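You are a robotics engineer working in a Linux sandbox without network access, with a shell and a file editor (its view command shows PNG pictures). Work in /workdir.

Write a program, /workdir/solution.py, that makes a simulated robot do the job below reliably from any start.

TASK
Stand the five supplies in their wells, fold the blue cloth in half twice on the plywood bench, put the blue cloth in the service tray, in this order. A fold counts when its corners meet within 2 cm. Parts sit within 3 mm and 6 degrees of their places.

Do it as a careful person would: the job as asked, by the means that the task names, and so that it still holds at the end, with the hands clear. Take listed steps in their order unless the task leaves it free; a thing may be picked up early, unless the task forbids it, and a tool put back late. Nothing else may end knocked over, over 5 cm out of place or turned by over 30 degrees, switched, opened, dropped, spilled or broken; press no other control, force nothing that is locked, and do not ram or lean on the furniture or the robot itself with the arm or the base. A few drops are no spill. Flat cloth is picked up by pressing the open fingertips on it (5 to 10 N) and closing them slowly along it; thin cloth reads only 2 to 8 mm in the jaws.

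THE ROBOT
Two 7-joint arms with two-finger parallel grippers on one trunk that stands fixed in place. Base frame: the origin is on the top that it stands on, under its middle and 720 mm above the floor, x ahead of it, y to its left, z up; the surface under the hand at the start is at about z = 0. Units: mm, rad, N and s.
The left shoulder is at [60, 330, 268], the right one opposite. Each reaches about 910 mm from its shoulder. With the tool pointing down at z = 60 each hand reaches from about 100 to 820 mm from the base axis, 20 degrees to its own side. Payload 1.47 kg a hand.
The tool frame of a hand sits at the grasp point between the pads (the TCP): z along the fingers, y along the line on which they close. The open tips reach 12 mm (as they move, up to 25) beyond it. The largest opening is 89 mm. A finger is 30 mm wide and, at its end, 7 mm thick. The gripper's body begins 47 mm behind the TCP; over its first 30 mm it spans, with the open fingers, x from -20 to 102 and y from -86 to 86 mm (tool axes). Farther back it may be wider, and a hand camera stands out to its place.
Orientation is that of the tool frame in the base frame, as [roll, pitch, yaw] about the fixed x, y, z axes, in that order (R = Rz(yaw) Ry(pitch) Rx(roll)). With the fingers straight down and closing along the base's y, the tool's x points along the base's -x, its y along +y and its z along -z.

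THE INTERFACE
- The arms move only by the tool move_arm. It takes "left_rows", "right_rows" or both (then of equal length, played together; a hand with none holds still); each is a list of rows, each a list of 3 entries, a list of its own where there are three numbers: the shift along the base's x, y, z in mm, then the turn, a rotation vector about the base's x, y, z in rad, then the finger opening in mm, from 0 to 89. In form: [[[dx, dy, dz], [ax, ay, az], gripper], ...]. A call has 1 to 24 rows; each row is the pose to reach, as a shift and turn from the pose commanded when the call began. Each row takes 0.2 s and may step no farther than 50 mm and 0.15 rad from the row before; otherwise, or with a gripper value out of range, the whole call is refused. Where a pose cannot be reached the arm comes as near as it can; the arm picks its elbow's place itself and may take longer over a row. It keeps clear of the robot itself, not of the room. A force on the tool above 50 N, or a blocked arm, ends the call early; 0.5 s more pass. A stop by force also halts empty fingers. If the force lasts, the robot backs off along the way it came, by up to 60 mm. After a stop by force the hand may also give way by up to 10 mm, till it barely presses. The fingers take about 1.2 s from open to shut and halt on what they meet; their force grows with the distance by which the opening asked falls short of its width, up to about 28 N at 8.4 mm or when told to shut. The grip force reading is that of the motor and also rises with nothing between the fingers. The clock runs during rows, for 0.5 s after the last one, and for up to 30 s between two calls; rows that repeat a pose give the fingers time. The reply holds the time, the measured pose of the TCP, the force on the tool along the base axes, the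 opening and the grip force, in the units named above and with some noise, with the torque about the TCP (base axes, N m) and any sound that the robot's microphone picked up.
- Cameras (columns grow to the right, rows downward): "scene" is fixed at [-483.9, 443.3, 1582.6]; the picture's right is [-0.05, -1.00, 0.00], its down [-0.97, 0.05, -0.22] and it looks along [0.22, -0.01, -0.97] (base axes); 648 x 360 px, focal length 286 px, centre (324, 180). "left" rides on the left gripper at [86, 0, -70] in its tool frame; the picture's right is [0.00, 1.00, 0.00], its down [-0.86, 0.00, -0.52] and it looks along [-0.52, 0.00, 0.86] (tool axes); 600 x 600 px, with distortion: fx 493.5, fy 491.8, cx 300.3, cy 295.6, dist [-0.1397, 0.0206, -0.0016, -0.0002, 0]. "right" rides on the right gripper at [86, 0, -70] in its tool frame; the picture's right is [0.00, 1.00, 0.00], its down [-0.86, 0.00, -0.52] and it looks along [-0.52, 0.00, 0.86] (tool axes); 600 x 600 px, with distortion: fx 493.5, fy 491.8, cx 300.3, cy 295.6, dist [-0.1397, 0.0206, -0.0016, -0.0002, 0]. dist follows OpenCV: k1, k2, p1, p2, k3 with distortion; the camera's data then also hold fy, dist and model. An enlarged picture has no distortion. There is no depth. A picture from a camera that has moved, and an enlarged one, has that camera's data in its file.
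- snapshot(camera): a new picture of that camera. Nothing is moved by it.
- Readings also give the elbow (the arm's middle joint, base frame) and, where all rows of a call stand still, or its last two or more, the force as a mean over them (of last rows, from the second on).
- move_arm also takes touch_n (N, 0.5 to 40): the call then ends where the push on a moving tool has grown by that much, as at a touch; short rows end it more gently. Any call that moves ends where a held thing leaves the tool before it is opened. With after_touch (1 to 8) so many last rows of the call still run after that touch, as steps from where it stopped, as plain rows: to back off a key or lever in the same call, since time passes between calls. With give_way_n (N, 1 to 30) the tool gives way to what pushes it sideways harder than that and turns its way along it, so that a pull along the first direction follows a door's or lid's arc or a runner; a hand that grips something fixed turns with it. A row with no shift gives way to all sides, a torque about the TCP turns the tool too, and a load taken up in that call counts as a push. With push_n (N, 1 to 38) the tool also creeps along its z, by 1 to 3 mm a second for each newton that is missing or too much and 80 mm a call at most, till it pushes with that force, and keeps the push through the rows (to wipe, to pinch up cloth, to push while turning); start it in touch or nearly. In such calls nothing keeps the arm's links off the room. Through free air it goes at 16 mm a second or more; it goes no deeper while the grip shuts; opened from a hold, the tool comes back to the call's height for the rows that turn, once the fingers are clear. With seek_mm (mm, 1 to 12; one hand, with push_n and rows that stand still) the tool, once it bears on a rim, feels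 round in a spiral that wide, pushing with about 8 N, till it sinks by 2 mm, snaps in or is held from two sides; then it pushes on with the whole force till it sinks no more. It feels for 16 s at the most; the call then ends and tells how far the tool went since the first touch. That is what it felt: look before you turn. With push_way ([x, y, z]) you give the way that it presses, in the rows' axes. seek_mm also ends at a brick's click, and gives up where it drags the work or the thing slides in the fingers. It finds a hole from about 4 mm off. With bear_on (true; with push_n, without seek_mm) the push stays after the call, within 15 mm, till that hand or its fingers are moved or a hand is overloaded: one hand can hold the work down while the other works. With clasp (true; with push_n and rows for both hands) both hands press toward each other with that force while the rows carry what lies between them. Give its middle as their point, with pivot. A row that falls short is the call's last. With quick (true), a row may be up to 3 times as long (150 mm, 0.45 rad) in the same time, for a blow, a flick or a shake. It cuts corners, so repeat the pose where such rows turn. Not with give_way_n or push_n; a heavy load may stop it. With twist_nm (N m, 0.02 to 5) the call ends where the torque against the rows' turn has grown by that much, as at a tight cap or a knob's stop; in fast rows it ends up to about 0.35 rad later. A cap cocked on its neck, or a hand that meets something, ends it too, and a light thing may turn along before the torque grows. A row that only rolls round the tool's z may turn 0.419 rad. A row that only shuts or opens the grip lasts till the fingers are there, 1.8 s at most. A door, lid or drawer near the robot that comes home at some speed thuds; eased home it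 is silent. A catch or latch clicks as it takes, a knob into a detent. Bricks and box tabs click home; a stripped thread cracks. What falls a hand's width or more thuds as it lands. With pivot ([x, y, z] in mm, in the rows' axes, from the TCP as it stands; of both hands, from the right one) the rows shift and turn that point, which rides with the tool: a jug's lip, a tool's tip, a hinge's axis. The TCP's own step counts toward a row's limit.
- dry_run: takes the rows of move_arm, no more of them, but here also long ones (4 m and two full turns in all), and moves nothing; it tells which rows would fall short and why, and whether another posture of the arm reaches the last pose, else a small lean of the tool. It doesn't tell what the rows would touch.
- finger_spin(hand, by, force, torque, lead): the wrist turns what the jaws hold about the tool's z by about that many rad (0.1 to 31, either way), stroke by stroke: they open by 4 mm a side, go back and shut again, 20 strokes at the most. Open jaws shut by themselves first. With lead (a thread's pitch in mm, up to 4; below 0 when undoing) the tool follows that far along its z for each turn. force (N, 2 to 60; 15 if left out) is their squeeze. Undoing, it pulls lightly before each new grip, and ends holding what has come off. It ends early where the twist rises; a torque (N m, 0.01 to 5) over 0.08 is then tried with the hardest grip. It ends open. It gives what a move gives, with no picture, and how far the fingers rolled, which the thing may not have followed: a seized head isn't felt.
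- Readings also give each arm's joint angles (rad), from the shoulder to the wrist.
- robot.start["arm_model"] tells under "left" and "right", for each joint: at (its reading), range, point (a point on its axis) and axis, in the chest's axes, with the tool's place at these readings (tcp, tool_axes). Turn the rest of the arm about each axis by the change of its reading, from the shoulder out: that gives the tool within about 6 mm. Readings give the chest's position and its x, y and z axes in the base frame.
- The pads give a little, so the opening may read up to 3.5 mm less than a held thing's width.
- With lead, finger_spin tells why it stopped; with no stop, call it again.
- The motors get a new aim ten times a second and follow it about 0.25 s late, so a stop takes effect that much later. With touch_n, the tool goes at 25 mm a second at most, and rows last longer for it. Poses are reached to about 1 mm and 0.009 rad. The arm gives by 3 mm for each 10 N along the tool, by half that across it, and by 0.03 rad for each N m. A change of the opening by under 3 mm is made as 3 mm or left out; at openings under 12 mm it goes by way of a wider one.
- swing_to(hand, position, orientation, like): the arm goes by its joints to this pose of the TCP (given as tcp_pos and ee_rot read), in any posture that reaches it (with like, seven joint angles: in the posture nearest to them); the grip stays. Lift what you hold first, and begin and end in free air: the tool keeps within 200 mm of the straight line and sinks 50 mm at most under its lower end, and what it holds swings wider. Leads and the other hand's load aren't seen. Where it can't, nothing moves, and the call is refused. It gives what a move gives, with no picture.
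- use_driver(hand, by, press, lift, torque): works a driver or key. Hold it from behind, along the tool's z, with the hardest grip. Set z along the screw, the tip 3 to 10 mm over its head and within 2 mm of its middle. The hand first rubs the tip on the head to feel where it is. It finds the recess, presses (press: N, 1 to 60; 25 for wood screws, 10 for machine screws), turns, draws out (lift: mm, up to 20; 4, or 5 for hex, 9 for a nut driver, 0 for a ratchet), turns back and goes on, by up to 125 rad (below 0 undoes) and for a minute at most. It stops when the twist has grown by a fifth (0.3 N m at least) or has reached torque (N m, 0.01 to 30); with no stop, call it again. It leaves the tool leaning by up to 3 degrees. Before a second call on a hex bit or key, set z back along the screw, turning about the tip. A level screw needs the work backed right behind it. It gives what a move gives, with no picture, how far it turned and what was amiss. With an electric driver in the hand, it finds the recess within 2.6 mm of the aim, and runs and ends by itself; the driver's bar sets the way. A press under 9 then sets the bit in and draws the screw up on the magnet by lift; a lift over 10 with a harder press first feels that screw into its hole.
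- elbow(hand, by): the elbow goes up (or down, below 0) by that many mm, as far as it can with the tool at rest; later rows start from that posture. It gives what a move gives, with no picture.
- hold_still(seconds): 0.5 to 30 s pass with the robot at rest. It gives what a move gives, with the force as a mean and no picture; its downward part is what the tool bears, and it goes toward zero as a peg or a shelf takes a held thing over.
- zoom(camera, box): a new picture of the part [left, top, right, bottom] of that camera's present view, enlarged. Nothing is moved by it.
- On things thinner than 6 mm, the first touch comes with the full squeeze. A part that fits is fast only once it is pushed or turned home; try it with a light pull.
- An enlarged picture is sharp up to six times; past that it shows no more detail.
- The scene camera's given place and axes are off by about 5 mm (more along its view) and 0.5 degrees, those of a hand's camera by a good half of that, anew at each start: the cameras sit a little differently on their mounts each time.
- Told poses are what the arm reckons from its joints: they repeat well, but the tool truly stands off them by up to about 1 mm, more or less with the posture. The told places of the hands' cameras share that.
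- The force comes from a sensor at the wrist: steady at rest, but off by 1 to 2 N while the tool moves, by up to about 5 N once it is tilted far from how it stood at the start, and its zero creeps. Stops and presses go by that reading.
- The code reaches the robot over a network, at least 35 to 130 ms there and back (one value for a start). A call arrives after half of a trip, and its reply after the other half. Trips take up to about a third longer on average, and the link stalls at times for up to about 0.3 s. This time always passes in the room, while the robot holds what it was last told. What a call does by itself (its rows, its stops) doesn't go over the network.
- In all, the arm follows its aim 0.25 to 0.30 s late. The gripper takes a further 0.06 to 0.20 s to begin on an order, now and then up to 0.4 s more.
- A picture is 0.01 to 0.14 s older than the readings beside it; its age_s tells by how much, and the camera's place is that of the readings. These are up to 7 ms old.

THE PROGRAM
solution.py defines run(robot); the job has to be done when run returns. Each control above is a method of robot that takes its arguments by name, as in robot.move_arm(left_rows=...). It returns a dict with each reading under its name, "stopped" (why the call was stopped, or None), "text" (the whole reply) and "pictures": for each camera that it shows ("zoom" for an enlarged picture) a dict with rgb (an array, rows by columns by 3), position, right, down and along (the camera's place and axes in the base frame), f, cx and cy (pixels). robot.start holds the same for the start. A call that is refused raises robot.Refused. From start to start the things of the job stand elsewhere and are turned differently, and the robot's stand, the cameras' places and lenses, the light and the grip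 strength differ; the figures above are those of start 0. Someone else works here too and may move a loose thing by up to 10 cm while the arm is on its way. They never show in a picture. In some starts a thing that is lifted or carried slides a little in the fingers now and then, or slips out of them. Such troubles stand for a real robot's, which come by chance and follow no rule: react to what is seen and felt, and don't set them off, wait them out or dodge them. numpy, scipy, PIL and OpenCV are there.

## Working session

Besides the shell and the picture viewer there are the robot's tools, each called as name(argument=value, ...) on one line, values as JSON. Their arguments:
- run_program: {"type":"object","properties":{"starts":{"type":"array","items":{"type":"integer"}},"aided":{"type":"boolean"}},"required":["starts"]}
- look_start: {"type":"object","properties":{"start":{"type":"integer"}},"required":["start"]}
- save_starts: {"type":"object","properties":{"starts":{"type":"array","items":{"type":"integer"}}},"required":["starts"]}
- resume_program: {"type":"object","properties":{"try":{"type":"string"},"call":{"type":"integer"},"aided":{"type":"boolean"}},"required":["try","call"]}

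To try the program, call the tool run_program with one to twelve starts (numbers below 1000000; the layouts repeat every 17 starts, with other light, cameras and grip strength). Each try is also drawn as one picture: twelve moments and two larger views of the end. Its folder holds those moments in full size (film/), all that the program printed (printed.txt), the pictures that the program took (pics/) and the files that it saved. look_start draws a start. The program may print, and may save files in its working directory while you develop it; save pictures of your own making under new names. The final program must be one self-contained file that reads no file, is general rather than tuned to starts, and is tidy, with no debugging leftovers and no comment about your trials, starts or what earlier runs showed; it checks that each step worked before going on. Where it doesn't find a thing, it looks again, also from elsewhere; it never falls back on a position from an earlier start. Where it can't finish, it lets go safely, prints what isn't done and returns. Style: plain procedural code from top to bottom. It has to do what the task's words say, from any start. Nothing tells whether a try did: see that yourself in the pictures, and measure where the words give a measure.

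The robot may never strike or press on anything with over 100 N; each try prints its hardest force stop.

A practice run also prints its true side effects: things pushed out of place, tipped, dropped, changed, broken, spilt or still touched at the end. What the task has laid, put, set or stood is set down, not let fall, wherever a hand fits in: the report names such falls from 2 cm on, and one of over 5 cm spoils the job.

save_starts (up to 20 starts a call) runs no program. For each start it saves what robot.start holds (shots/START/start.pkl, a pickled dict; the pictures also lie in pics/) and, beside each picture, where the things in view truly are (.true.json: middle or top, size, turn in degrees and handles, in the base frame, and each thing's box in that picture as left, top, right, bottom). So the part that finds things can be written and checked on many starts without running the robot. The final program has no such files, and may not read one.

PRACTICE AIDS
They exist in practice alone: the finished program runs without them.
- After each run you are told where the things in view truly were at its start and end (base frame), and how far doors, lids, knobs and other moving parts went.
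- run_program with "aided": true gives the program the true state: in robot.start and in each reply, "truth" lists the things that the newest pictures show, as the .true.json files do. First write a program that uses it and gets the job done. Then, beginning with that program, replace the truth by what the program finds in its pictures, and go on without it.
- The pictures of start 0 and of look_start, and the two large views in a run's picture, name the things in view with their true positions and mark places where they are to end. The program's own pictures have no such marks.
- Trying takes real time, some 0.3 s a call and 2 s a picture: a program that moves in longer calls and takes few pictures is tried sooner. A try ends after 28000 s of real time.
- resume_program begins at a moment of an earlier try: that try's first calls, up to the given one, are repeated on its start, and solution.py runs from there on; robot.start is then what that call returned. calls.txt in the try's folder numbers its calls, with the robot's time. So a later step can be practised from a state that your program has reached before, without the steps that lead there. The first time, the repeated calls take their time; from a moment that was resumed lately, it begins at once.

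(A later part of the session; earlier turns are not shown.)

```bash
cd /workdir; cat src/2_tray.py src/3_see_supplies.py
```

```text
# ---------------------------------------------------------------- the tray and its wells

# Diameter, height, diameter of the cap, colours of body and cap, and the well's place along the row.
SUPPLIES = {
    'contact spray can': (38, 100, 35.4, 'red', 'red', 94.5),
    'flux bottle': (32, 70, 17.4, 'yellow', 'dark', 44.5),
    'solder tube': (24, 70, 22.0, 'green', 'dark', 0.5),
    'glue tube': (20, 60, 18.4, 'orange', 'dark', -39.5),
    'paste jar': (44, 48, 40.6, 'cream', 'dark', -91.5)}
WELL_AT = np.array([supply[5] for supply in SUPPLIES.values()])
RIM_RADIUS = np.array([supply[0] / 2 + 4.8 for supply in SUPPLIES.values()])
RIM_Z, FLOOR_Z, WALL_Z, MAT_Z = 24, 4, 30, 12
TRAY_HALF, COMPARTMENT_HALF = np.array([122, 156]), 117


def rim_scores(top):
    """For each well, how much the surroundings of each pixel look like its bright rim."""
    bright = np.log(cv2.GaussianBlur(top.max(2), (0, 0), 0.7) + 20)
    ridges = cv2.morphologyEx(bright, cv2.MORPH_TOPHAT, disc(9)).clip(0, 0.3)
    r = np.hypot(*np.mgrid[-34:35, -34:35])
    scores = []
    for radius in RIM_RADIUS - 1.8:
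        on, off = abs(r - radius) < 1.6, abs(abs(r - radius) - 4.5) < 1.5
        scores.append(cv2.filter2D(ridges, -1, on / on.sum() - off / off.sum()))
    return scores


def rough_wells(picture, low, high):
    """The centres of the row of wells to a millimetre or two, or None."""
    scores = rim_scores(top_view(picture, low, high, RIM_Z))
    ends = []
    for score in (scores[0], scores[-1]):
        rows, columns = np.nonzero((score == cv2.dilate(score, disc(9))) & (score > 0.02))
        ends.append(np.column_stack([columns, rows])[np.argsort(-score[rows, columns])[:60]])
    scores = [cv2.dilate(score, disc(5)) for score in scores]
    shares = (WELL_AT[:, None] - WELL_AT[0]) / (WELL_AT[-1] - WELL_AT[0])
    rows = [a + (b - a) * shares for a in ends[0] for b in ends[1] if abs(size(b - a) - np.ptp(WELL_AT)) < 9]
    totals = [sum(score[round(y), round(x)] for score, (x, y) in zip(scores, row)) for row in rows]
    note('   row score', max(totals, default=0))  #DBG
    return rows[np.argmax(totals)] + low if rows and max(totals) > 0.5 else None


def rim_centre(picture, centre, radius):
    """The centre of a well from the outer edge of its rim, or None where too little of that is seen."""
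    rays = way(np.arange(0, 360, 6) * DEG).T
    for reach in (2.6, 1.6):
        steps = np.arange(-reach, reach + 0.01, 0.1)
        inner, outer = [colours_at(picture, np.dstack([centre + rays[:, None] * (radius + steps + d)[:, None],
                                                       np.full((len(rays), len(steps)), RIM_Z)])) for d in (-0.6, 0.6)]
        contrast = cv2.GaussianBlur(np.linalg.norm(outer - inner, axis=2), (7, 1), 0)
        edge = steps[contrast.argmax(1)]
        fit = least_squares(lambda x: np.r_[rays @ x[:2] + x[2] - edge, x[2]], np.zeros(3), loss='cauchy', f_scale=0.2)
        centre = centre + fit.x[:2]
    return centre if np.mean((abs(fit.fun[:-1]) < 0.4) & (contrast.max(1) > 12)) > 0.7 else None


def wells_in(picture, low, high):
    """The centres of the wells that a picture shows well, by their number."""
    rough = rough_wells(picture, low, high)
    centres = [] if rough is None else [rim_centre(picture, *well) for well in zip(rough, RIM_RADIUS)]
    return {k: centre for k, centre in enumerate(centres) if centre is not None}


def row_of(place):
    """The centres of the wells for a place [u, v, turn] of the row."""
    return place[:2] + np.outer(WELL_AT, way(place[2]))


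def place_of(wells):
    """The place of the row that fits the centres of two or more wells."""
    numbers, centres = list(wells), np.array(list(wells.values()))
    along = unit((WELL_AT[numbers] - WELL_AT[numbers].mean()) @ centres)
    return np.array([*(centres.mean(0) - along * WELL_AT[numbers].mean()), heading(along)])


def set_row(place):
    S['row'], S['tray'] = place, place[:2] + across(way(place[2])) * 122 - way(place[2]) * 2


def find_tray():
    """Looks for the wells and sets the bench frame by their row; gives the picture that showed them."""
    for at in ((240, -40), (330, -220), (380, 60), (200, 150)):
        outward = heading(np.subtract(at, shoulder('left')))
        travel('left', camera_pose('left', np.array([*at, 560.]), [*at, 0], outward + 210 * DEG))
        picture = take_picture('left')
        wells = wells_in(picture, np.subtract(at, 420), np.add(at, 420))
        if len(wells) >= 3:
            place = place_of(wells)
            S['frame'] = Rot.from_euler('z', place[2]).as_matrix()
            set_row(np.array([*(place[:2] @ S['frame'][:2, :2]), 0]))
            picture = in_frame(picture, S['frame'])
            S['grey'] = np.median(top_view(picture, S['tray'] - [90, 50], S['tray'] + [90, 120], FLOOR_Z), (0, 1))
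            return picture
    return None


def camera_error(pictures):
    """The error of a camera's told place, and the row's place, from views of the wells from several sides."""
    seen = [(picture, k, project(picture, [*centre, RIM_Z])) for picture in pictures
            for k, centre in wells_in(picture, np.round(S['row'][:2]) - 170, np.round(S['row'][:2]) + 170).items()]

    def misfit(x):
        wells = np.column_stack([row_of(x[6:]), np.full(5, RIM_Z)])
        errors = [(project(corrected(picture, x[:6]), wells[k]) - pixel) * size(picture['position'] - wells[k]) / picture['f']
                  for picture, k, pixel in seen]
        return np.r_[np.ravel(errors) / 0.8, x[:3] / 2.5, x[3:6] / 0.004]
    fit = least_squares(misfit, np.r_[np.zeros(6), S['row']], x_scale='jac', loss='soft_l1', f_scale=2)
    note('   camera', len(seen), np.round(fit.x[:3], 1).tolist(), np.round(fit.x[3:6] / DEG, 2).tolist(), np.round(fit.x[6:] * [1, 1, 1 / DEG], 2).tolist(), round(np.std(fit.fun[:-6]) * 0.8, 2))  #DBG
    return fit.x[:6], fit.x[6:], len(seen)


def calibrate(hand, views, pictures=()):
    """Finds how a hand's camera truly sits; each view is the camera's offset from the row, its height and a yaw."""
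    pictures, middle = list(pictures), S['row'][:2]
    for u, v, z, yaw in views:
        travel(hand, camera_pose(hand, np.array([*(middle + [u, v]), z]), [*middle, RIM_Z], yaw * DEG))
        pictures.append(take_picture(hand))
        keep('cal', picture=pictures[-1], hand=hand, pose=pose(hand))  #DBG
    S['camera error'][hand], place, count = camera_error(pictures)
    if hand == 'left':
        set_row(place)
    return count >= 8


# ---------------------------------------------------------------- seeing the supplies
# A supply's place is [u, v, z of its middle, tilt of its cap toward u, toward v].

# Logarithms of red and of blue over green, against the tray's grey, and how far each may stray.
COLOURS = {
    'red': (0.85, -0.15, 0.35, 0.17), 'yellow': (0.15, -1.2, 0.15, 0.42), 'green': (-0.6, -0.6, 0.2, 0.2),
    'orange': (0.55, -0.78, 0.17, 0.26), 'cream': (0.05, -0.18, 0.1, 0.14), 'dark': (0.04, -0.02, 0.1, 0.1)}


def with_tones(picture):
    """The picture with maps of how much each pixel has of each colour, and of where the fingers leave it clear."""
    logs = np.log((cv2.GaussianBlur(picture['rgb'].astype(np.float32), (0, 0), 0.6) + 4) / (S['grey'] + 4)).astype(np.float32)
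    a, b, light = logs[..., 0] - logs[..., 1], logs[..., 2] - logs[..., 1], logs.max(2)
    tones = {name: np.exp(-0.5 * (((a - c[0]) / c[2])**2 + ((b - c[1]) / c[3])**2)) for name, c in COLOURS.items()}
    tones['cream'] *= np.clip(light * 2.5 + 2.2, 0, 1)
    tones['dark'] *= np.clip(0.6 - light * 2, 0, 1)
    y, x = np.indices(light.shape)
    clear = ~((y > picture['cy'] + 85) & (abs(x - picture['cx']) > 160))
    return dict(picture, logs=logs, tones=tones, clear=clear.astype(np.float32))


def standing(name, at, rest=FLOOR_Z):
    return np.array([at[0], at[1], rest + SUPPLIES[name][1] / 2, 0, 0])


def lying(name, at, direction, rest=FLOOR_Z):
    return np.array([at[0], at[1], rest + SUPPLIES[name][0] / 2, *(unit(direction) * np.pi / 2)])


def stands(place):
    return size(place[3:]) < np.pi / 4


def foot_and_axis(name, places):
    """The middle of a supply's bottom and the direction from there to its cap, for one place or many."""
    tilt = np.linalg.norm(places[..., 3:], axis=-1, keepdims=True)
    axis = np.concatenate([places[..., 3:] * np.sinc(tilt / np.pi), np.cos(tilt)], -1)
    return places[..., :3] - axis * SUPPLIES[name][1] / 2, axis


def half_height(name, places):
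    tilt = np.linalg.norm(places[..., 3:], axis=-1)
    return (SUPPLIES[name][1] * abs(np.cos(tilt)) + SUPPLIES[name][0] * np.sin(tilt)) / 2


def both_ways(name, place):
    """A place and, for a lying supply, the one with its ends swapped about its label."""
    shift = foot_and_axis(name, place)[1] * SUPPLIES[name][1] * 0.07
    return [place] if stands(place) else [place, np.array([*(place[:3] + shift * [1, 1, 0]), *-place[3:]])]


def likeness(picture, name, places, blur):
    """How well a picture shows a supply at each of many places: by its colours and, with a blur, its edges."""
    diameter, height, cap_diameter, body, cap, _ = SUPPLIES[name]
    foot, axis = foot_and_axis(name, places)
    sight = picture['position'] - foot - axis * height * 0.7
    sight /= np.linalg.norm(sight, axis=1, keepdims=True)
    facing = np.sum(sight * axis, 1, keepdims=True)
    side = np.sqrt(1.0001 - facing**2)
    near = (sight - axis * facing) / side
    aside = np.cross(axis, near)

    def pixels(level, width, angle):
        level, width, angle = [np.ravel(x)[:, None] for x in np.broadcast_arrays(level, width, angle)]
        return project(picture, foot[:, None] + axis[:, None] * level * height
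                       + (near[:, None] * np.cos(angle) + aside[:, None] * np.sin(angle)) * width / 2)

    def mean(values, at):
        clear = sample(picture['clear'], at)
        return np.mean(values * clear + 0.25 * (1 - clear), 1, keepdims=True)

    def colour(tone, *points):
        at = pixels(*points)
        return mean(sample(picture['tones'][tone], at), at)

    def edge(level, width, angle, step):
        at = pixels(level, width, angle)
        along = pixels(np.add(level, step[0]), width, np.add(angle, step[1])) - at
        normal = along[..., ::-1] * [1, -1] * blur / (np.linalg.norm(along, axis=2, keepdims=True) + 1e-9)
        contrast = np.linalg.norm(sample(picture['logs'], at + normal) - sample(picture['logs'], at - normal), axis=2)
        return mean(contrast / (contrast + 0.3), at)

    fan = np.linspace(-0.7, 0.7, 3 if blur else 1) if blur else 0
    around, top = np.arange(8) * np.pi / 4, np.clip(facing, 0, 1)
    parts = [(side * 1.5, colour(body, [[0.12], [0.28]], diameter, fan)), (side, colour('cream', [[0.45], [0.62]], diameter, fan)),
             (side * 0.5, colour(cap, 0.9, cap_diameter, fan)), (top, colour(cap, 1, cap_diameter * 0.65, around[::1 if blur else 4]))]
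    if blur:
        front, flanks = np.linspace(-1.2, 1.2, 7), [-np.pi / 2, np.pi / 2]
        parts += [(side * 1.5, edge(np.linspace(0.06, 0.74, 7)[:, None], diameter, flanks, (0.01, 0))),
                  (side * 0.5, edge([[0.85], [0.94]], cap_diameter, flanks, (0.01, 0))),
                  (side * 1.5, edge([[0.38], [0.69]], diameter, front, (0, 0.02))),
                  (0.7, edge(0.785, cap_diameter, front, (0, 0.02))),
                  (0.7, edge(1, cap_diameter - 1.5, front, (0, 0.02))),
                  (top * 1.5, edge(1, cap_diameter - 1.5, front + np.pi, (0, 0.02)))]
    missing = side * np.clip(1 - np.minimum(parts[0][1], parts[1][1]) / 0.3, 0, 1)
    return (sum(weight * value for weight, value in parts) / sum(weight for weight, _ in parts) * (1 - 0.5 * missing))[:, 0]


def agreement(pictures, name, places, blur):
    """The likeness in the two pictures that show each place best."""
    return np.sort([likeness(picture, name, places, blur) for picture in pictures], 0)[-2:].mean(0)


def refine(pictures, name, places, stages, free=False):
    """Climbs from several places to the best fit; each stage is a step in millimetres and a blur in pixels.

    The supply slides and turns on what it rests on; if free, it also rises and tilts."""
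    moves = np.stack(np.meshgrid(*[[0, -1, 1]] * (5 if free else 3)), -1).reshape(3**(5 if free else 3), -1)
    places = np.array(places)
    for step, blur in stages:
        if free:
            tried = places[:, None] + moves * step * [1, 1, 1, 0.035, 0.035]
        else:
            tilt = (places[:, 3:4] + 1j * places[:, 4:]) * np.exp(0.035j * step * moves[:, 2])
            tried = np.dstack([places[:, None, :3] + moves * [step, step, 0], tilt.real, tilt.imag])
        scores = agreement(pictures, name, tried.reshape(-1, 5), blur).reshape(len(places), -1)
        scores -= abs(tried[..., 2] - half_height(name, tried) - WALL_Z / 2) > WALL_Z / 2 + 4
        order = np.argsort(-scores.max(1))[:max(3, len(places) * 2 // 3)]
        places, best = tried[order, scores.argmax(1)[order]], scores.max()
    return places[0], best


def search(pictures, name):
    """A supply's likeliest place on the bench, and how well it fits there."""
    low, high, starts = (-220, -140), S['tray'] + [250, 270], []
    for step, shapes in ((5, [standing(name, (0, 0))]), (8, [lying(name, (0, 0), way(k * np.pi / 8)) for k in range(16)])):
        grid = np.stack(np.meshgrid(np.arange(low[0], high[0], step), np.arange(low[1], high[1], step), 2, 0, 0), -1).reshape(-1, 5)
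        grid = grid[np.linalg.norm(grid, axis=1) > MAST_RADIUS]
        scores = np.concatenate([agreement(pictures, name, grid + shape, 0) for shape in shapes])
        places = np.vstack([grid + shape for shape in shapes])[np.argsort(-scores)[:1500]]
        scores = agreement(pictures, name, places, 4)
        for _ in range(4):
            place = places[np.argmax(scores)]
            scores[np.linalg.norm(places[:, :2] - place[:2], axis=1) < 12] = 0
            in_tray = np.all(abs(place[:2] - S['tray']) < TRAY_HALF)
            for rest in [FLOOR_Z] if in_tray else [0, MAT_Z]:
                starts += both_ways(name, place + [0, 0, rest - FLOOR_Z - 2, 0, 0])
    stages = [(3, 3)] * 3 + [(1.5, 2)] * 3 + [(0.7, 1.2)] * 3
    flat, score = refine(pictures, name, starts, stages)
    if score < 0.62:
        tilted, better = refine(pictures, name, [flat] + starts, [(4, 4)] * 3 + stages, True)
        if better > score + 0.08:
            return tilted, better
    return flat, score


def survey(names, turn):
    """Looks over the bench from four sides, a little differently each turn; gives the places of the named supplies."""
    tray, pictures = S['tray'], []
    for at, target in (((110, 430, 400), (90, 150)), ((230, 160, 500), (90, 160)),
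                       ((*(tray + [90, 60]), 380), tray - [110, 0]), ((*(tray + [10, 250]), 380), tray)):
        at = np.add(at, [*way(turn * 2.1) * 40 * min(turn, 1), 0])
        travel('left', camera_pose('left', at, [*target, 0], heading(target - at[:2])))
        pictures.append(with_tones(take_picture('left')))
        keep('survey', picture={k: v for k, v in pictures[-1].items() if k not in ('logs', 'tones', 'clear')}, grey=S['grey'])  #DBG
    places = {}
    for name in names:
        place, score = search(pictures, name)
        note('   found', name, place, round(score, 2), true_place(name))  #DBG
        if score > 0.5 - 0.02 * min(turn, 5):
            places[name] = place
    return places


def look_closely(name, place):
    """A supply's exact place from where the left hand is, or None if it isn't seen near that place."""
    picture = take_picture('left')
    keep('close', picture=picture, grey=S['grey'], name=name, place=place)  #DBG
    found, score = refine([with_tones(picture)], name, both_ways(name, place), [(2.5, 5)] * 2 + [(1.2, 3)] * 2 + [(0.4, 1.3)] * 3)
    note('   close', name, found, round(score, 2), true_place(name))  #DBG
    return found if score > 0.42 and size(found[:2] - place[:2]) < 7 and size(found[3:] - place[3:]) < 0.4 else None
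```

```bash
cd /workdir; cat src/4_supplies.py dev/exp_supplies.py dev/dig.sh dev/k.py dev/zoomc.py
```

```text
# ---------------------------------------------------------------- handling the supplies (left hand)

def top_of(name, place):
    return place[2] + half_height(name, place)


def well_of(name):
    return row_of(S['row'])[list(SUPPLIES).index(name)]


def is_in_well(name, place):
    return size(place[3:]) < 0.12 and size(place[:3] - standing(name, well_of(name))[:3]) < 6


def compartment():
    return S['tray'] + across(way(S['row'][2])) * 34


def squared(axis):
    """The nearest upright or level direction."""
    return UP if axis[2] > np.cos(np.pi / 4) else unit(axis * [1, 1, 0])


def grasp_pose(name, place, yaw, lean, along=0):
    """Open fingers round the top of a standing supply, or round a lying one at a distance from its middle."""
    diameter, height = SUPPLIES[name][:2]
    foot, axis = foot_and_axis(name, place)
    level = height - min(height - 35, 21) if stands(place) else height * 0.45 + along
    R = turning(squared(axis), axis) @ axes([0, 0, 0, *lean, yaw])
    p = backed_off(pose_with('left', foot + axis * level, R, diameter), tip_length(diameter) - 12)
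    return shifted(p, up=max(0, place[2] - half_height(name, place) + 2.5 - tip_height(p)), grip=diameter + 18)


def clearance(p, others, load=()):
    """How far the fingers, the gripper's body and points of its load stay from the tray's walls and the other supplies."""
    fingers = [[x, side * (p[6] / 2 + y), z] for x in (-15, 0, 15) for side in (-1, 1) for y, z in ((0, 24), (7, 24), (11, 0), (20, -25))]
    body = [[x, y, -47] for x in (-37, 0, 37) for y in (-75, -50, -25, 0, 25, 50, 75)] + [[70, 0, -47], [102, 0, -47]]
    points = p[:3] + np.array([*fingers, *body, *load]) @ axes(p).T
    inside = abs(p[:2] - compartment()).max() < COMPARTMENT_HALF
    aside = COMPARTMENT_HALF - abs(points[:, :2] - compartment()).max(1) if inside else (abs(points[:, :2] - S['tray']) - TRAY_HALF).max(1)
    gaps = [np.maximum(aside, points[:, 2] - np.where(inside | (points[:, 1] > S['row'][1] + 30), WALL_Z, RIM_Z))]
    for name, place in others.items():
        foot, axis = foot_and_axis(name, place)
        level = (points - foot) @ axis
        out = np.linalg.norm(points - foot - np.outer(level, axis), axis=1) - SUPPLIES[name][0] / 2
        gaps.append(np.max([out, -level, level - SUPPLIES[name][1]], 0))
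    return min(np.min(gaps), 18)


def choose_grasp(name, place, grips, others):
    """Brings the hand near a supply for the plainest grip (yaw, lean, distance from the middle) that is clear and in reach.

    Each further try at a supply favours another yaw and strays more from the plainest grip."""
    tries = S['tries'][name]
    favoured = heading(place[:2] - shoulder('left')) + np.pi + (0, -0.8, 0.8, -1.4, 1.4)[tries % 5]
    poses = [grasp_pose(name, place, *grip) for grip in grips]
    gaps = [clearance(p, others) for p in poses]
    costs = [abs(p[5] - favoured) + 3 * size(p[3:5]) + max(grip[2] / 40, -grip[2] / 15) - min(gap, 12) / 3 + np.random.rand() * tries / 3
             for p, grip, gap in zip(poses, grips, gaps)]
    for k in np.argsort(costs)[:150]:
        if gaps[k] < -3 or 'no clear posture' in rehearse('left', [poses[k]]):
            continue
        approach = [backed_off(poses[k], distance) for distance in (100, 100, 75, 48, *range(44, -5, -4))]
        if swing('left', raised(approach[0], 200)) and reachable('left', approach) and move({'left': approach[:2]}):
            return grips[k]
    return None


def holds(name):
    return -5 < opening('left') - SUPPLIES[name][0] < 3


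def release(name):
    p = shifted(pose('left'), grip=min(SUPPLIES[name][0] + 14, 89))
    move({'left': [p]})
    move({'left': [backed_off(p, 45), raised(backed_off(p, 60), 150)]}, step=30)


def pick_up(name, place, grips, others):
    """Takes hold of a supply, and takes note of how it sits in the fingers."""
    grip = choose_grasp(name, place, grips, others)
    seen = None if grip is None else look_closely(name, place)
    if seen is None:
        return False
    turn = 0 if stands(place) else heading(seen[3:]) - heading(place[3:])
    p = grasp_pose(name, seen, grip[0] + turn, size(grip[1]) * way(heading(grip[1]) + turn), grip[2])
    move({'left': [backed_off(p, 48)]})
    move({'left': [backed_off(p, 12), p]}, step=5, touch_n=5)
    reached, (foot, axis) = pose('left'), foot_and_axis(name, seen)
    S['foot'], S['axis'] = (foot - reached[:3]) @ axes(reached), axis @ axes(reached)
    if size(reached[:3] - p[:3]) < 9:
        move({'left': [shifted(reached, grip=SUPPLIES[name][0] - 12)]})
        if holds(name):
            return True
    release(name)
    return False


def held_axis():
    return axes(pose('left')) @ S['axis']


def held_pose(foot, axis, turn=0):
    """The pose that tips the held supply's axis into a direction, turns it about the vertical and has its bottom at a place."""
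    R = Rot.from_euler('z', turn).as_matrix() @ turning(held_axis(), axis) @ axes(pose('left'))
    return pose_with('left', foot - R @ S['foot'], R)


def lower(by, force=4):
    """Lowers the left hand till it touches something; False if the arm can't go that way."""
    move({'left': [shifted(pose('left'), up=-by)]}, step=2.5, touch_n=force)
    return 'short by' not in S['reply']['text']


def set_down(name):
    """Lowers the held supply till it rests, moving toward the tray's middle if the arm can't; then lets go."""
    for _ in range(3):
        p = pose('left')
        if not holds(name) or lower(p[2] + axes(p)[2] @ S['foot'] + 2):
            break
        p = shifted(pose('left'), up=15)
        move({'left': [p, shifted(p, unit(compartment() - p[:2]) * 40)]})
    release(name)


def carry(name, goal, others, onward=()):
    """Carries the held supply, no higher than its way needs, to a pose from which the onward ones are in reach."""
    (diameter, height), start = SUPPLIES[name][:2], pose('left')
    rim = np.column_stack([way(np.arange(8) * np.pi / 4).T * diameter / 2, np.zeros(8)]) @ turning(UP, S['axis']).T
    load = np.vstack([S['foot'] + S['axis'] * level + rim for level in np.linspace(0, height, 5)])

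    def path(lift):
        high = shifted(start, up=lift)
        return [high, shifted(high, (goal[:2] - start[:2]) * 0.3), raised(goal, high[2]), goal]

    def room(lift):
        return min(clearance(p, others, load) for a, b in zip(path(lift), path(lift)[1:3]) for p in np.linspace(a, b, 16))
    high, *rest = path(max(range(30, 160, 10), key=lambda lift: room(lift) - lift / 25))
    move({'left': [shifted(start, up=12), high]}, step=25)
    if holds(name) and not reachable('left', [*np.linspace(rest[0], rest[1], 12), goal, *onward]):
        move({'left': [shifted(high, up=50)]}, step=25)
        if not holds(name) or not swing('left', raised(goal, high[2] + 50)):
            return False
        rest = [goal]
    return holds(name) and move({'left': rest}, step=25) and holds(name)


def free_lane(others):
    """The place in the compartment where a lying supply has the most room to be taken at a slant."""
    def room(spot):
        lane = np.linspace(spot - V * 50, spot + V * 130, 10)
        return min([np.linalg.norm(lane - place[:2], axis=1).min() for place in others.values() if place[1] > S['row'][1] + 20] + [90])
    return max((compartment() + [u, -30] for u in (0, -50, 50)), key=room)


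def roll_aside(name, place, others):
    """Rolls a lying supply a little away from what it lies against, by three light strokes of the shut fingers."""
    def room(side):
        return clearance(grasp_pose(name, place + [*side * 27, 0, 0, 0], heading(place[3:]), (0, 0)), others) + side @ unit(compartment() - place[:2])
    side = max((across(unit(place[3:])) * sign for sign in (1, -1)), key=room)
    for yaw in heading(place[3:]) + np.array([0, np.pi]):
        above = make_pose('left', (*(place[:2] - side * 3), top_of(name, place) + tip_length(0) + 8), yaw, grip=0)
        if move({'left': [shifted(pose('left'), grip=0)]}) and swing('left', raised(above, 200)) and reachable('left', [above]):
            for stroke in range(3):
                move({'left': [shifted(above, side * 9 * stroke)] * 2})
                lower(16, 1.5)
                p = pose('left')
                move({'left': [p, p, p, shifted(p, side * 18)]}, step=3, push_n=4)
                move({'left': [shifted(pose('left'), up=12)]})
            move({'left': [raised(pose('left'), 150)]})
            break
    return None


def lay_in_tray(name, place, others):
    """Moves a lying supply to the compartment, its cap toward the front; gives the place where it was left, or None."""
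    (diameter, height), along = SUPPLIES[name][:2], unit(place[3:])
    grips = [(heading(along) + turn, (along * a + across(along) * b) * DEG, s)
             for turn in (0, np.pi) for a in (0, -15, 15, -30, 30) for b in (0, -14, 14) for s in np.array([0, 0.2, -0.2, -0.33]) * height]
    if max(clearance(grasp_pose(name, place, *grip), others) for grip in grips) < -1 or S['tries'][name] % 6 == 5:
        return roll_aside(name, place, others)
    if not pick_up(name, place, grips, others):
        return None
    spot, axis = free_lane(others), squared(held_axis())
    for direction in (V, unit(axis[:2])):
        goal = held_pose((*(spot - direction * height / 2), FLOOR_Z + diameter / 2 + 16), axis, heading(direction) - heading(axis))
        if 'no clear posture' not in rehearse('left', [raised(goal, 130)]):
            break
    carried = carry(name, goal, others)
    set_down(name)
    return lying(name, spot, direction) if carried else None


def slanted_grip(place):
    return heading(place[3:]), unit(place[3:]) * -54 * DEG, 0


def can_be_stood_up(name, place, others):
    return (np.all(abs(place[:2] - compartment() + V * 30) < [70, 30]) and size(place[3:] - V * np.pi / 2) < 0.6
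            and clearance(grasp_pose(name, place, *slanted_grip(place)), others) > 2)


def stand_up(name, place, others):
    """Takes a supply that lies in the compartment at a slant and tips it upright; gives the place where it was left, or None."""
    if not pick_up(name, place, [slanted_grip(place)], others):
        return None
    spot = np.array([place[0], compartment()[1] + 55])
    path = [shifted(pose('left'), up=45), held_pose((*spot, 60), UP), held_pose((*spot, FLOOR_Z + 16), UP)]
    carried = move({'left': path}, step=30) and holds(name)
    set_down(name)
    return standing(name, spot) if carried else None


def well_grip(name):
    """The yaw and slant that keep the hand off the right arm's pedestal at a well, and that well within reach."""
    well = well_of(name)
    if size(well - shoulder('right')) < 205:
        return 212 * DEG, 8 * DEG
    return np.pi, -size(leaning('left', (*well, SUPPLIES[name][1] + 40), [0, 0, 12], np.pi, U)[3:5])


def put_in_well(name, place, others):
    """Takes a standing supply and lowers it into its well; gives the place where it was left, or None."""
    well, (yaw, slant) = well_of(name), well_grip(name)
    if not pick_up(name, place, [(angle, way(angle) * slant, 0) for angle in np.arange(0, 360, 12) * DEG], others):
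        return None
    hover = held_pose((*well, RIM_Z + 14), UP, yaw - pose('left')[5])
    seat, before = shifted(hover, up=FLOOR_Z - RIM_Z - 14), shifted(hover, V * 65, 10)
    if not carry(name, before, others, [hover, seat]):
        set_down(name)
        return None
    if move({'left': [hover, hover]}, step=5, touch_n=6) and lower(hover[2] - seat[2] + 4, 6):
        gap = pose('left')[2] - seat[2]
        note('   gap', round(gap, 1))  #DBG
        if gap > 5 and holds(name):
            move({'left': [pose('left')] * 3}, push_n=10, seek_mm=6, push_way=[0, 0, -1])
            note('   gap after seek', round(pose('left')[2] - seat[2], 1))  #DBG
        if pose('left')[2] - seat[2] < max(7, gap - 14) or not holds(name):
            release(name)
            return standing(name, well)
    spot, p = free_lane(others) + V * 50, raised(pose('left'), hover[2] + 15)
    move({'left': [p]})
    move({'left': [shifted(p, spot - p[:2])]}, step=30)
    set_down(name)
    return None


def check_wells(names):
    """Looks at the row of wells and takes note of where it is now; gives those of the names that stand in their wells."""
    middle = S['row'][:2]
    travel('left', camera_pose('left', np.array([*(middle + V * 130), 290]), [*middle, RIM_Z], 270 * DEG))
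    picture = take_picture('left')
    keep('wells', picture=picture, grey=S['grey'])  #DBG
    centres = wells_in(picture, np.round(middle) - 230, np.round(middle) + 230)
    if len(centres) > 1:
        set_row(place_of(centres))
    picture, stages = with_tones(picture), [(2.5, 5)] * 2 + [(1.2, 3)] * 2 + [(0.4, 1.3)] * 3
    fits = {name: refine([picture], name, [standing(name, well_of(name))], stages) for name in names}
    note('   wells', list(centres), S['row'] * [1, 1, 1 / DEG], [(name[:4], round(size(place[:2] - well_of(name)), 1), round(score, 2)) for name, (place, score) in fits.items()])  #DBG
    return [name for name, (place, score) in fits.items() if score > 0.42 and is_in_well(name, place)]


def urgency(name, place):
    """Standing supplies go first, the tallest before the others; then those that lie in the tray."""
    return top_of(name, place) + 100 * stands(place) + 50 * np.all(abs(place[:2] - S['tray']) < TRAY_HALF)


def stand_supplies():
    """Brings every supply to its well; gives the names of those that aren't there."""
    done, places, surveys, S['tries'] = [], {}, 0, dict.fromkeys(SUPPLIES, 0)
    for _ in range(80):
        if len(done) == len(SUPPLIES) or surveys > 20:
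            break
        waiting = [name for name in places if name not in done]
        if not waiting:
            places = {name: standing(name, well_of(name)) for name in done}
            places.update(survey([name for name in SUPPLIES if name not in done], surveys))
            done = [name for name in places if is_in_well(name, places[name])]
            surveys += 1
            continue
        name = max(waiting, key=lambda n: urgency(n, places[n]) - 200 * (S['tries'][n] // 3))
        place = places.pop(name)
        note('== ', name, place, round(S['reply']['time']))  #DBG
        step = put_in_well if stands(place) else stand_up if can_be_stood_up(name, place, places) else lay_in_tray
        place = step(name, place, places)
        S['tries'][name] += place is None or step is lay_in_tray
        if place is None:
            places = {}
        elif is_in_well(name, place):
            seen = check_wells(done + [name])
            places = {**places, name: place} if len(seen) > len(done) else {}
            done = seen
        else:
            places[name] = place
    return [name for name in SUPPLIES if name not in done]


def run(robot):
    S.update({'robot': robot, 'reply': robot.start, 'frame': np.eye(3), 'hold': {}, 'camera error': {}, 'grip': dict.fromkeys(HANDS, 89.)})
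    overview = find_tray()
    travel('left', make_pose('left', (100, 330, 330), np.pi))
    calibrate('right', [(200, 260, 450, 250), (120, 100, 280, 350), (200, 200, 280, 180), (50, 110, 280, 110)])
    travel('right', make_pose('right', (720, -230, 330), np.pi))
    calibrate('left', [(0, 60, 250, 100), (0, 106, 240, 270), (0, 180, 200, 270)], [overview])
    print('left', stand_supplies(), round(S['reply']['time']), S['tries'].values())
#!/bin/bash
# dig.sh run : digest of the cloth log
for r in "$@"; do echo "== $r"; grep -E "CLOTH|note|>>|refused" runs/$r/log.txt | grep -vE "CLOTH (${SKIP:-trail|bare})|>> *(The|the) (picture|pictures)" | awk '$1!="CLOTH" {print; next} {k=$2 $3} k!=p {print} {p=k}' | sed 's/, /,/g; s/^ *//; s/^note //; s/^CLOTH/C/' | cut -c1-${W:-135}; done
import pickle,cv2,numpy as np,glob,sys,os,re
run=os.environ.get('RUN') or sorted(os.listdir('runs'))[-1]
fs=[f for f in sorted(glob.glob(f'runs/{run}/K*.pkl')) if re.search(sys.argv[1],f)]
n=int(sys.argv[2]) if len(sys.argv)>2 else 3; sz=int(sys.argv[3]) if len(sys.argv)>3 else 600
ims=[]
for f in fs:
    im=cv2.resize(np.ascontiguousarray(pickle.load(open(f,'rb'))['picture']['rgb'][...,::-1]),(sz,sz),interpolation=cv2.INTER_AREA)
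    cv2.putText(im,os.path.basename(f)[:-4],(4,14),0,0.5,(0,255,255),1); ims.append(im)
while len(ims)%n: ims.append(ims[0]*0)
cv2.imwrite('/tmp/m.png',np.vstack([np.hstack(ims[i:i+n]) for i in range(0,len(ims),n)]))
import pickle,cv2,numpy as np,glob,sys,os,re
sys.path.insert(0,'.')
import solution as s
# zoomc.py pattern size runs... : crops round the true corners (raw pictures)
pat,R=sys.argv[1],int(sys.argv[2]); rows=[]
for run in sys.argv[3:]:
    ims=[]
    for f in sorted(glob.glob(f'runs/{run}/K*.pkl')):
        if not re.search(pat,f): continue
        d=pickle.load(open(f,'rb')); t=[t for t in d['truth'] if t['name']=='blue cloth' and 'centre' in t]
        if not t: continue
        C=np.array(t[0]['own_corners'])@d['frame']; px=s.project(d['picture'],C); done=[]
        for k in range(4):
            if np.isnan(px[k]).any() or any(np.linalg.norm(C[k]-C[j])<60 for j in done): continue
            done.append(k)
            M=np.array([[300/2/R,0,150-px[k][0]*300/2/R],[0,300/2/R,150-px[k][1]*300/2/R]])
            im=cv2.warpAffine(np.ascontiguousarray(d['picture']['rgb'][...,::-1]),M,(300,300),flags=cv2.INTER_CUBIC)
            for j in range(4):
                if not np.isnan(px[j]).any(): cv2.circle(im,tuple((M@[*px[j],1]).astype(int).tolist()),2,[(0,0,255),(0,255,0),(0,255,255),(255,0,255)][j],-1)
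            cv2.putText(im,run[4:]+' '+os.path.basename(f)[:-4],(4,14),0,0.45,(255,255,255),1); ims.append(im)
    rows+=ims
n=int(os.environ.get('N',5))
while len(rows)%n: rows.append(rows[0]*0)
cv2.imwrite('/tmp/m.png',np.vstack([np.hstack(rows[i:i+n]) for i in range(0,len(rows),n)]))
```

```bash
cd /workdir; diff <(sed -n '/spreading the cloth/,$p' runs/071_start0/solution.py) <(cat src/6_cloth.py src/7_fold.py) | grep '^<' | head -220; ls runs | tail -30
```

```text
< def pinch_tip(hand, tip, depth=30, push=8):
<     """Pinches the cloth near a tip, as nearly along its middle line as the reach allows."""
<     place, inward, _ = tip
<     at, outward = place + inward * depth, unit(place - shoulder(hand))
<     for share in (0, 0.2, 0.5, 1, 3):
<         ridge = unit(inward + outward * np.sign(outward @ inward) * share) * (1 if hand == 'right' else -1)
<         p = pinch_pose(hand, at, ridge, 36)
<         if size(p[3:5]) < 42 * DEG:
<             break
<     press({hand: [shifted(pose(hand), grip=width) for width in closing(36)]}, push)
<     move({hand: [shifted(pose(hand), up=14)]})
<     note('   note pinched', hand, opening(hand))  #DBG
<     if not holds_cloth(hand):
<         let_go(hand)
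<     return holds_cloth(hand)
< def pinch_top_layer(tip):
<     """Pinches only the uppermost layer at a tip with the right hand."""
<     for depth, push in ((38, 8), (38, 12), (44, 8), (34, 12)):
<         if holds_cloth('right'):
<             let_go('right')
<         if pinch_tip('right', tip, depth, push) and opening('right') < 3.6:
<     return holds_cloth('right')
<     travel('left', make_pose('left', (200, 380, 330), np.pi, (20 * DEG, 0), 36))
<     move_pairs([pair(np.array([tray_u + 205, edge - back]), z, 0, ends) for back, z in ((140, 50), (320, 45), (305, 8))])
<     if corner is not None and (pinch_tip('left', corner) or pinch_tip('left', corner, 38, 12)):
<             if tip is None or not pinch_top_layer(tip):
< # By the number of layers: how far inside the edge the inner fingers press, and the thickest sound grip.
< SCOOP_DEPTH, THICKEST = {1: 28, 2: 28, 4: 36}, {1: 6, 2: 8.5, 4: 13}
< 
< 
< def holding(hand, at, z, yaw, lean):
<     """The pose that has the held cloth at a place; on top of a given lean it leans outward as far as its reach needs."""
<     outward = unit(at - shoulder(hand))
<     for angle in np.arange(70) * DEG:
<         p = make_pose(hand, (*at, z), yaw, lean + outward * angle)
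<         p[:3] -= axes(p) @ S['hold'][hand]
<     return share < 0.5
< def open_out(inward):
<     move({hand: [about_finger(pose(hand), inward, width) for width in (12, 20, 28, 38, 38)] for hand in HANDS})
<     move({hand: [shifted(pose(hand), up=z) for z in (10, 45)] + [backed_off(shifted(pose(hand), up=45), 50)] for hand in HANDS})
< 
< def take_edge(a, b, layers, attempt):
<     """Scoops up all layers of the cloth's front edge, which runs from corner a to corner b.
<     On a short edge the hands lean apart, to make room for the left one's camera."""
<     along = unit(b - a)
<     inward = -across(along)
<     margins, leans = ((26, 40), (8, 0)) if layers == 1 else ((12, min(38, size(b - a) - 128)), (32, -12))
<     places = {'left': a + along * margins[0], 'right': b - along * margins[1]}
<     depth = SCOOP_DEPTH[layers] + (0, 6, 12)[attempt % 3]
<     width, roll = depth + 5, (1.2, 1.5, 1.0)[attempt % 3] * layers * DEG
<     poses = {hand: scoop_pose(hand, places[hand] + inward * (depth - width / 2), along, least, width) for hand, least in zip(HANDS, leans)}
<     for hand in ('right', 'left'):
<     press_down({hand: about_finger(p, inward, width, roll) for hand, p in poses.items()}, 7)
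<     press({hand: [about_finger(pose(hand), inward, w) for w in closing(width)] for hand in HANDS}, 7)
<     for hand in HANDS:
<     S['edge grips'] = {hand: (np.array([along, inward]) @ (held_at(hand)[:2] - (a + b) / 2) + [stretch, 0], poses[hand][3:5] @ along)
<                        for hand, stretch in zip(HANDS, (-1, 1))}
<     move({hand: [shifted(pose(hand), inward * by, up) for by, up in ((0, 14), (6, 30))] for hand in HANDS})
<     if all([lies_bare(hand, places[hand], inward) and holds_cloth(hand) and opening(hand) < THICKEST[layers] for hand in HANDS]):
<     carry_edge([((a + b) / 2 - inward * 6, 6, 0)], heading(along))
<     open_out(inward)
<     """Takes the held edge through stops (place of its middle, height, degrees that the fingers point forward); False if a hand has lost it."""
<     basis = np.array([along, -across(along)])
<     move({hand: [holding(hand, middle + offset @ basis, z, angle + np.pi, along * lean + across(along) * roll * DEG) for middle, z, roll in stops]
<     return holds_cloth('left') and holds_cloth('right')
< def fold_over(middle, length, allowed):
<     origin = np.array([S['tray'][0] + 155 + length / 2, S['edge'] + S['edge grips']['left'][0][1]])
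<     if (carry_edge([(middle - V * 70, 220, 0), (origin - V * 100, 340, 0)])
<         seen = [corner_ahead(hand) for hand in HANDS]
<         if max(gap_a, gap_b, abs(size(b - a) - length)) < allowed:
<             ahead = across(unit(b - a))
<             landing = ((90, 93, 22), (55, 58, 20), (20, 28, 15), (-10, 12, 5), (-10, 7, 0))
<             carry_edge([((a + b) / 2 - ahead * back, z, roll) for back, z, roll in landing], heading(b - a), 14)
<             take_picture('scene'); true_corners('placed')  #DBG
<             open_out(-ahead)
<     open_out(V)
< def slide(middle, along, goal, turn):
<     """Presses on the folded cloth with open fingers, set along a direction, and slides and turns it on the bench."""
<     p = make_pose('right', (*middle, 14), heading(along) - 90 * DEG, (0, 0), 89)
<     travel('right', shifted(p, up=90))
<     press_down({'right': p}, 4)
<     z = pose('right')[2]
<     press({'right': [np.array([*(middle + (goal - middle) * [s * s, s]), z, 0, 0, p[5] + turn * s, 89]) for s in np.linspace(0, 1, 25)[1:]]}, 4)
<     move({'right': [shifted(pose('right'), up=60)]})
< 
< 
< def lay_square_in_tray(middle):
<     """Lifts the held square and lays it into the compartment, its fold first."""
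<     goal = compartment() + V * 84
<     carry_edge([(middle - V * 30, 120, 0), (middle - V * 50, 185, 0), (goal - V * 140, 185, 0)])
<     carry_edge([(goal - V * back, z, 0) for back, z in ((135, 145), (100, 118), (20, 40), (0, FLOOR_Z + 9))], step=25)
<     take_picture('scene'); true_corners('laid')  #DBG
<     open_out(-V)
< 
< 
< def rectangle_at(place, height, width, depth, tag):
<     """Looks at the folded cloth near a place (from the tray's middle and the front edge); its corners if it has a size, else None."""
<     outline = look_at_cloth(np.array([S['tray'][0], S['edge']]) + place, height, tag)
<         S.setdefault('edge', front_edge())
<         if take_edge(a, b, 1, scoops - turns - 1):
<             if fold_over((a + b) / 2, SIDE, 14 + 4 * turns):
<                 return rectangle_at((323, -150), 420, SIDE, SIDE / 2, 'strip')
<     """Turns the strip end-on and folds it in half; False if that fails."""
<     along = unit(corners[0] - corners[1])
<     slide(corners.mean(0), along, np.array([S['tray'][0] + 240, S['edge'] - 225]), -90 * DEG - heading(along))
<     for attempt in range(4):
<         corners = rectangle_at((240, -185), 420, SIDE / 2, SIDE, 'turned')
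<         if corners is None:
<             break
<         b, a = corners[:2]
<         if take_edge(a, b, 2, attempt):
<             return fold_over((a + b) / 2, size(b - a), 25)
<     return False
< def stow():
<     """Puts the folded square into the tray; False if that fails."""
<     for attempt in range(4):
<         corners = rectangle_at((240, -150), 330, SIDE / 2, SIDE / 2, 'square')
<         b, a = corners[:2]
<         if take_edge(a, b, 4, attempt):
<             lay_square_in_tray((a + b) / 2)
<             park_left()
<             travel('right', camera_pose('right', np.array([*(compartment() + [110, 80]), 340]), [*compartment(), 0], np.pi))
< 
< 
< class Late(Exception): pass
< def begin(robot, cap=1e9):
<     S.update({'camera error': {}}, robot=robot, reply=robot.start, truth=robot.start.get('truth'), frame=Rot.from_euler('z', -45 * DEG).as_matrix(), hold={},
<              grip={h: (89. if robot.start[h + '_gripper_width'] > 85 else 0. if robot.start[h + '_gripper_width'] < 10 else robot.start[h + '_gripper_width']) for h in HANDS})
<     take_picture('scene')
<     top = [t for t in S['truth'] + (robot.start.get('truth') or []) if t['name'] == 'service tray' and 'top' in t]
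<     S['tray'] = (np.array(top[0]['top']) @ S['frame'])[:2] - [0, 34] if top else (np.array(truth('service tray')['centre']) @ S['frame'])[:2]
<     S['row'] = np.array([S['tray'][0] + 2, S['tray'][1] - 122, 0])
<     S['cap'] = cap
< _take = take_picture
< def take_picture(hand):
<     if S['reply']['time'] > S.get('cap', 1e9): raise Late()
<     return _take(hand)
< def true_calibration(hand='right'):
<     """camera error from the true boxes is not known: use the wells, as the real program does"""
<     travel('left', make_pose('left', (100, 330, 330), np.pi))
<     calibrate('right', [(200, 260, 450, 250), (120, 100, 280, 350), (200, 200, 280, 180), (50, 110, 280, 110)])
< 
< 
< def run(robot):
<     begin(robot, 380)
<     try:
<         true_calibration()
<         for attempt in range(3):
<             corners = fold_first()
<             if corners is not None and fold_second(corners) and stow():
<                 print('done'); break
<     except Late:
<         print('late')
072_start8
073_start8
074_start8
075_start10
076_start8
077_start8
078_start8
079_start8
080_start8
081_start8
082_start8
083_start8
084_start8
085_start8
086_start8
087_start8
088_start8
089_start8
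090_start17
090_start18
090_start19
090_start22
090_start23
090_start27
090_start28
090_start29
090_start30
090_start31
090_start32
090_start33
```

```bash
cd /workdir; sed -n '/^def take_edge/,/^def slide/p' runs/071_start0/solution.py; dev/dig.sh 090_start17 090_start18 090_start22
```

```text
def take_edge(a, b, layers, attempt):
    """Scoops up all layers of the cloth's front edge, which runs from corner a to corner b.

    On a short edge the hands lean apart, to make room for the left one's camera."""
    along = unit(b - a)
    inward = -across(along)
    margins, leans = ((26, 40), (8, 0)) if layers == 1 else ((12, min(38, size(b - a) - 128)), (32, -12))
    places = {'left': a + along * margins[0], 'right': b - along * margins[1]}
    depth = SCOOP_DEPTH[layers] + (0, 6, 12)[attempt % 3]
    width, roll = depth + 5, (1.2, 1.5, 1.0)[attempt % 3] * layers * DEG
    poses = {hand: scoop_pose(hand, places[hand] + inward * (depth - width / 2), along, least, width) for hand, least in zip(HANDS, leans)}
    for hand in ('right', 'left'):
        travel(hand, backed_off(shifted(poses[hand], up=60), 60))
    press_down({hand: about_finger(p, inward, width, roll) for hand, p in poses.items()}, 7)
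    press({hand: [about_finger(pose(hand), inward, w) for w in closing(width)] for hand in HANDS}, 7)
    for hand in HANDS:
        note_hold(hand)
    S['edge grips'] = {hand: (np.array([along, inward]) @ (held_at(hand)[:2] - (a + b) / 2) + [stretch, 0], poses[hand][3:5] @ along)
                       for hand, stretch in zip(HANDS, (-1, 1))}
    move({hand: [shifted(pose(hand), inward * by, up) for by, up in ((0, 14), (6, 30))] for hand in HANDS})
    if all([lies_bare(hand, places[hand], inward) and holds_cloth(hand) and opening(hand) < THICKEST[layers] for hand in HANDS]):
        return True
    carry_edge([((a + b) / 2 - inward * 6, 6, 0)], heading(along))
    open_out(inward)
    return False


def carry_edge(stops, angle=0., step=40):
    """Takes the held edge through stops (place of its middle, height, degrees that the fingers point forward); False if a hand has lost it."""
    along = way(angle)
    basis = np.array([along, -across(along)])
    move({hand: [holding(hand, middle + offset @ basis, z, angle + np.pi, along * lean + across(along) * roll * DEG) for middle, z, roll in stops]
          for hand, (offset, lean) in S['edge grips'].items()}, step=step)
    return holds_cloth('left') and holds_cloth('right')


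def fold_over(middle, length, allowed):
    """Hangs the held cloth over the bench's front edge, drags it back onto the bench and lays the held edge on the far one.

    Where more than is allowed is missing of a far corner, the cloth is laid down unfolded."""
    origin = np.array([S['tray'][0] + 155 + length / 2, S['edge'] + S['edge grips']['left'][0][1]])
    seen = [None]
    if (carry_edge([(middle - V * 70, 220, 0), (origin - V * 100, 340, 0)])
            and carry_edge([(origin + V * v, z, 0) for v, z in ((32, 340), (32, 55), (-200, 55), (-297, 135))])
            and carry_edge([(origin - V * 228, 135, 22)], step=30)):
        seen = [corner_ahead(hand) for hand in HANDS]
    if None not in seen:
        (a, gap_a), (b, gap_b) = seen
        if max(gap_a, gap_b, abs(size(b - a) - length)) < allowed:
            ahead = across(unit(b - a))
            landing = ((90, 93, 22), (55, 58, 20), (20, 28, 15), (-10, 12, 5), (-10, 7, 0))
            carry_edge([((a + b) / 2 - ahead * back, z, roll) for back, z, roll in landing], heading(b - a), 14)
            take_picture('scene'); true_corners('placed')  #DBG
            open_out(-ahead)
            return True
    carry_edge([(origin + [u, v], z, 0) for u, v, z in ((10, -297, 135), (25, -292, 60), (25, -280, 7))], step=25)
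    open_out(V)
    return False


def slide(middle, along, goal, turn):
== 090_start17
C bench 24 [[949,13,4],[880,90,2],[744,71,1],[861,-45,5]] [103,138,165,105,213,136] 0.24 63.0
spread? 189 0.65 0.22 0.53 -0.08 0.07 15 52
pinched right 24.0 3.2
pinched left 24.0 2.3
span 370 385 2.0 3.2
C wide 93 [[962,202,9],[676,89,1],[556,324,5],[659,72,1]] [307,264,272,330,424,24] 0.47 28.0
spread? 375 -0.07 0.46 0.2 -0.46 -0.47 10 85
pinched right 24.0 0.9
pinched right 30.0 1.7
>> stopped in row 12 (right hand): the held thing left the tool; the commanded pose is now the measured one
span 263 261 2.0 0.3
C wide 143 [[610,264,3],[478,116,9],[553,327,8],[471,98,10]] [198,224,243,217,85,20] 0.24 55.0
spread? 133 -0.25 0.18 0.26 -0.24 -0.01 57 50
pinched right 24.0 2.3
span 245 243 2.0 2.3
C wide 181 [[873,235,2],[790,49,1],[585,43,8],[815,18,2]] [204,205,232,225,347,40] 0.27 48.0
spread? 345 0.51 0.25 0.48 -0.08 0.05 1 5
swing refused [130.  400.  330.    0.2   0.    3.1  36. ] it found no way there; nothing moved
C bench 188 [[873,235,2],[790,49,1],[585,40,1],[815,18,2]] [204,205,232,225,348,40] 0.27 48.0
spread? 349 0.48 0.26 0.54 -0.17 0.02 12 3
pinched right 24.0 2.3
pinched left 24.0 2.0
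span 375 390 2.0 2.3
C wide 254 [[952,182,1],[657,110,2],[526,352,15],[670,66,1]] [304,276,320,304,458,45] 0.49 17.0
spread? 436 -0.36 0.47 0.88 -0.0 -0.0 15 5
pinched right 24.0 0.0
pinched right 30.0 0.0
pinched right 36.0 2.0
span 278 276 2.0 2.0
C wide 325 [[889,327,3],[582,306,7],[558,32,13],[863,6,7]] [308,275,306,323,444,411] 0.92 17.0
spread? 332 -0.01 0.9 0.9 0.02 0.06 17 3
C bench 333 [[889,327,3],[582,306,7],[552,22,14],[860,3,7]] [308,286,308,326,455,411] 0.94 14.0
spread? 331 -0.02 0.94 0.9 0.01 0.07 16 2
== 090_start18
C bench 24 [[799,-47,8],[749,33,1],[629,23,1],[712,-118,9]] [95,121,164,113,184,156] 0.22 60.0
spread? 160 0.02 0.21 0.71 -0.15 -0.27 11 35
pinched right 24.0 2.0
pinched left 24.0 2.0
span 417 432 2.0 2.0
>> stopped in row 4 (right hand): the held thing left the tool; the commanded pose is now the measured one
C wide 92 [[398,104,38],[385,148,338],[370,158,44],[562,161,1]] [303,295,197,177,61,381] 0.16 348.0
spread? 90 -0.08 0.04 0.78 -0.0 0.0 3 25
C bench 102 [[368,89,5],[412,142,47],[342,86,10],[559,163,1]] [81,97,231,206,26,156] 0.21 68.0
spread? 161 -0.02 0.15 0.6 -0.02 0.06 2 22
pinched right 24.0 2.8
pinched left 24.0 2.4
span 241 256 1.6 2.8
>> left hand out of reach,approached as far as the arm can: row 4 (row 4: the arm would meet the other arm; short by 14.0 mm and 0.017 
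C wide 170 [[514,11,7],[387,188,73],[381,132,351],[369,96,43]] [228,284,310,172,388,98] 0.14 353.0
spread? 88 0.49 0.03 1.0 0.04 0.29 0 5
C bench 179 [[513,7,8],[400,182,21],[387,122,45],[382,124,54]] [209,66,11,182,174,68] 0.16 54.0
spread? 118 0.0 0.14 0.91 0.0 0.0 1 30
pinched right 24.0 2.8
pinched left 24.0 1.6
span 391 406 1.6 2.4
>> left hand out of reach,approached as far as the arm can: row 4 (row 4: the arm would meet the other arm; short by 19.0 mm and 0.035 
C wide 249 [[514,8,1],[362,119,40],[383,139,361],[376,98,41]] [192,322,323,169,405,26] 0.11 361.0
spread? 105 -0.89 0.04 0.99 0.01 -0.23 5 1
C bench 259 [[525,15,4],[383,120,61],[395,143,28],[370,105,56]] [186,42,53,187,185,21] 0.16 66.0
spread? 136 0.0 0.14 0.72 0.0 0.0 0 46
pinched right 24.0 7.2
pinched right 19.0 1.2
C bench 311 [[516,235,1],[530,326,1],[483,282,1],[508,305,7]] [92,64,35,71,58,31] 0.13 72.0
spread? 70 -0.4 0.12 0.97 0.19 -0.18 11 7
pinched right 24.0 3.6
pinched right 19.0 2.0
== 090_start22
C bench 25 [[873,58,10],[816,120,1],[661,153,2],[786,-29,1]] [85,158,221,123,232,152] 0.23 64.0
spread? 262 -0.22 0.22 0.41 -0.24 0.5 9 66
pinched right 24.0 4.4
pinched right 19.0 1.2
pinched left 24.0 2.4
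span 392 407 2.4 0.4
>> stopped in row 3 (right hand): the held thing left the tool; the commanded pose is now the measured one
C wide 114 [[558,244,6],[430,212,64],[419,161,355],[395,209,68]] [144,296,292,178,385,36] 0.13 361.0
spread? 103 0.29 0.05 1.01 -0.0 -0.0 6 3
>> stopped in row 9 (left hand): the force on the tool passed its limit at 50 N (the readings are from after the stop); the commanded p
C bench 124 [[556,242,6],[403,178,5],[426,172,59],[397,168,5]] [165,59,62,176,156,12] 0.2 70.0
spread? 124 0.29 0.15 0.86 0.29 0.3 0 9
pinched right 24.0 0.0
pinched right 30.0 2.4
pinched left 24.0 0.0
>> stopped in row 2 (left hand): the held thing left the tool; the commanded pose is now the measured one
pinched left 30.0 0.0
>> stopped in row 1 (left hand): the held thing left the tool; the commanded pose is now the measured one
pinched left 36.0 2.4
span 289 304 1.6 2.4
C wide 267 [[545,40,6],[786,158,1],[783,255,13],[503,347,1]] [269,97,296,310,321,341] 0.59 47.0
spread? 269 0.12 0.58 0.21 -0.02 -0.23 8 95
pinched right 24.0 2.4
span 284 282 1.6 2.4
>> left hand out of reach,approached as far as the arm can: row 9 (row 9: the arm would meet the other arm; short by 39.0 mm and 0.017 
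C wide 304 [[854,218,6],[834,370,-172],[524,385,-169],[542,224,41]] [235,310,265,314,410,389] 0.45 60.0
spread? 322 -0.02 0.41 0.99 -0.08 -0.04 2 0
pinched right 24.0 2.4
span 283 281 1.6 2.4
C wide 337 [[855,26,9],[860,337,9],[539,363,1],[544,56,1]] [310,322,308,313,462,423] 0.94 20.0
spread? 332 -0.07 0.94 0.97 -0.03 -0.01 2 8
```

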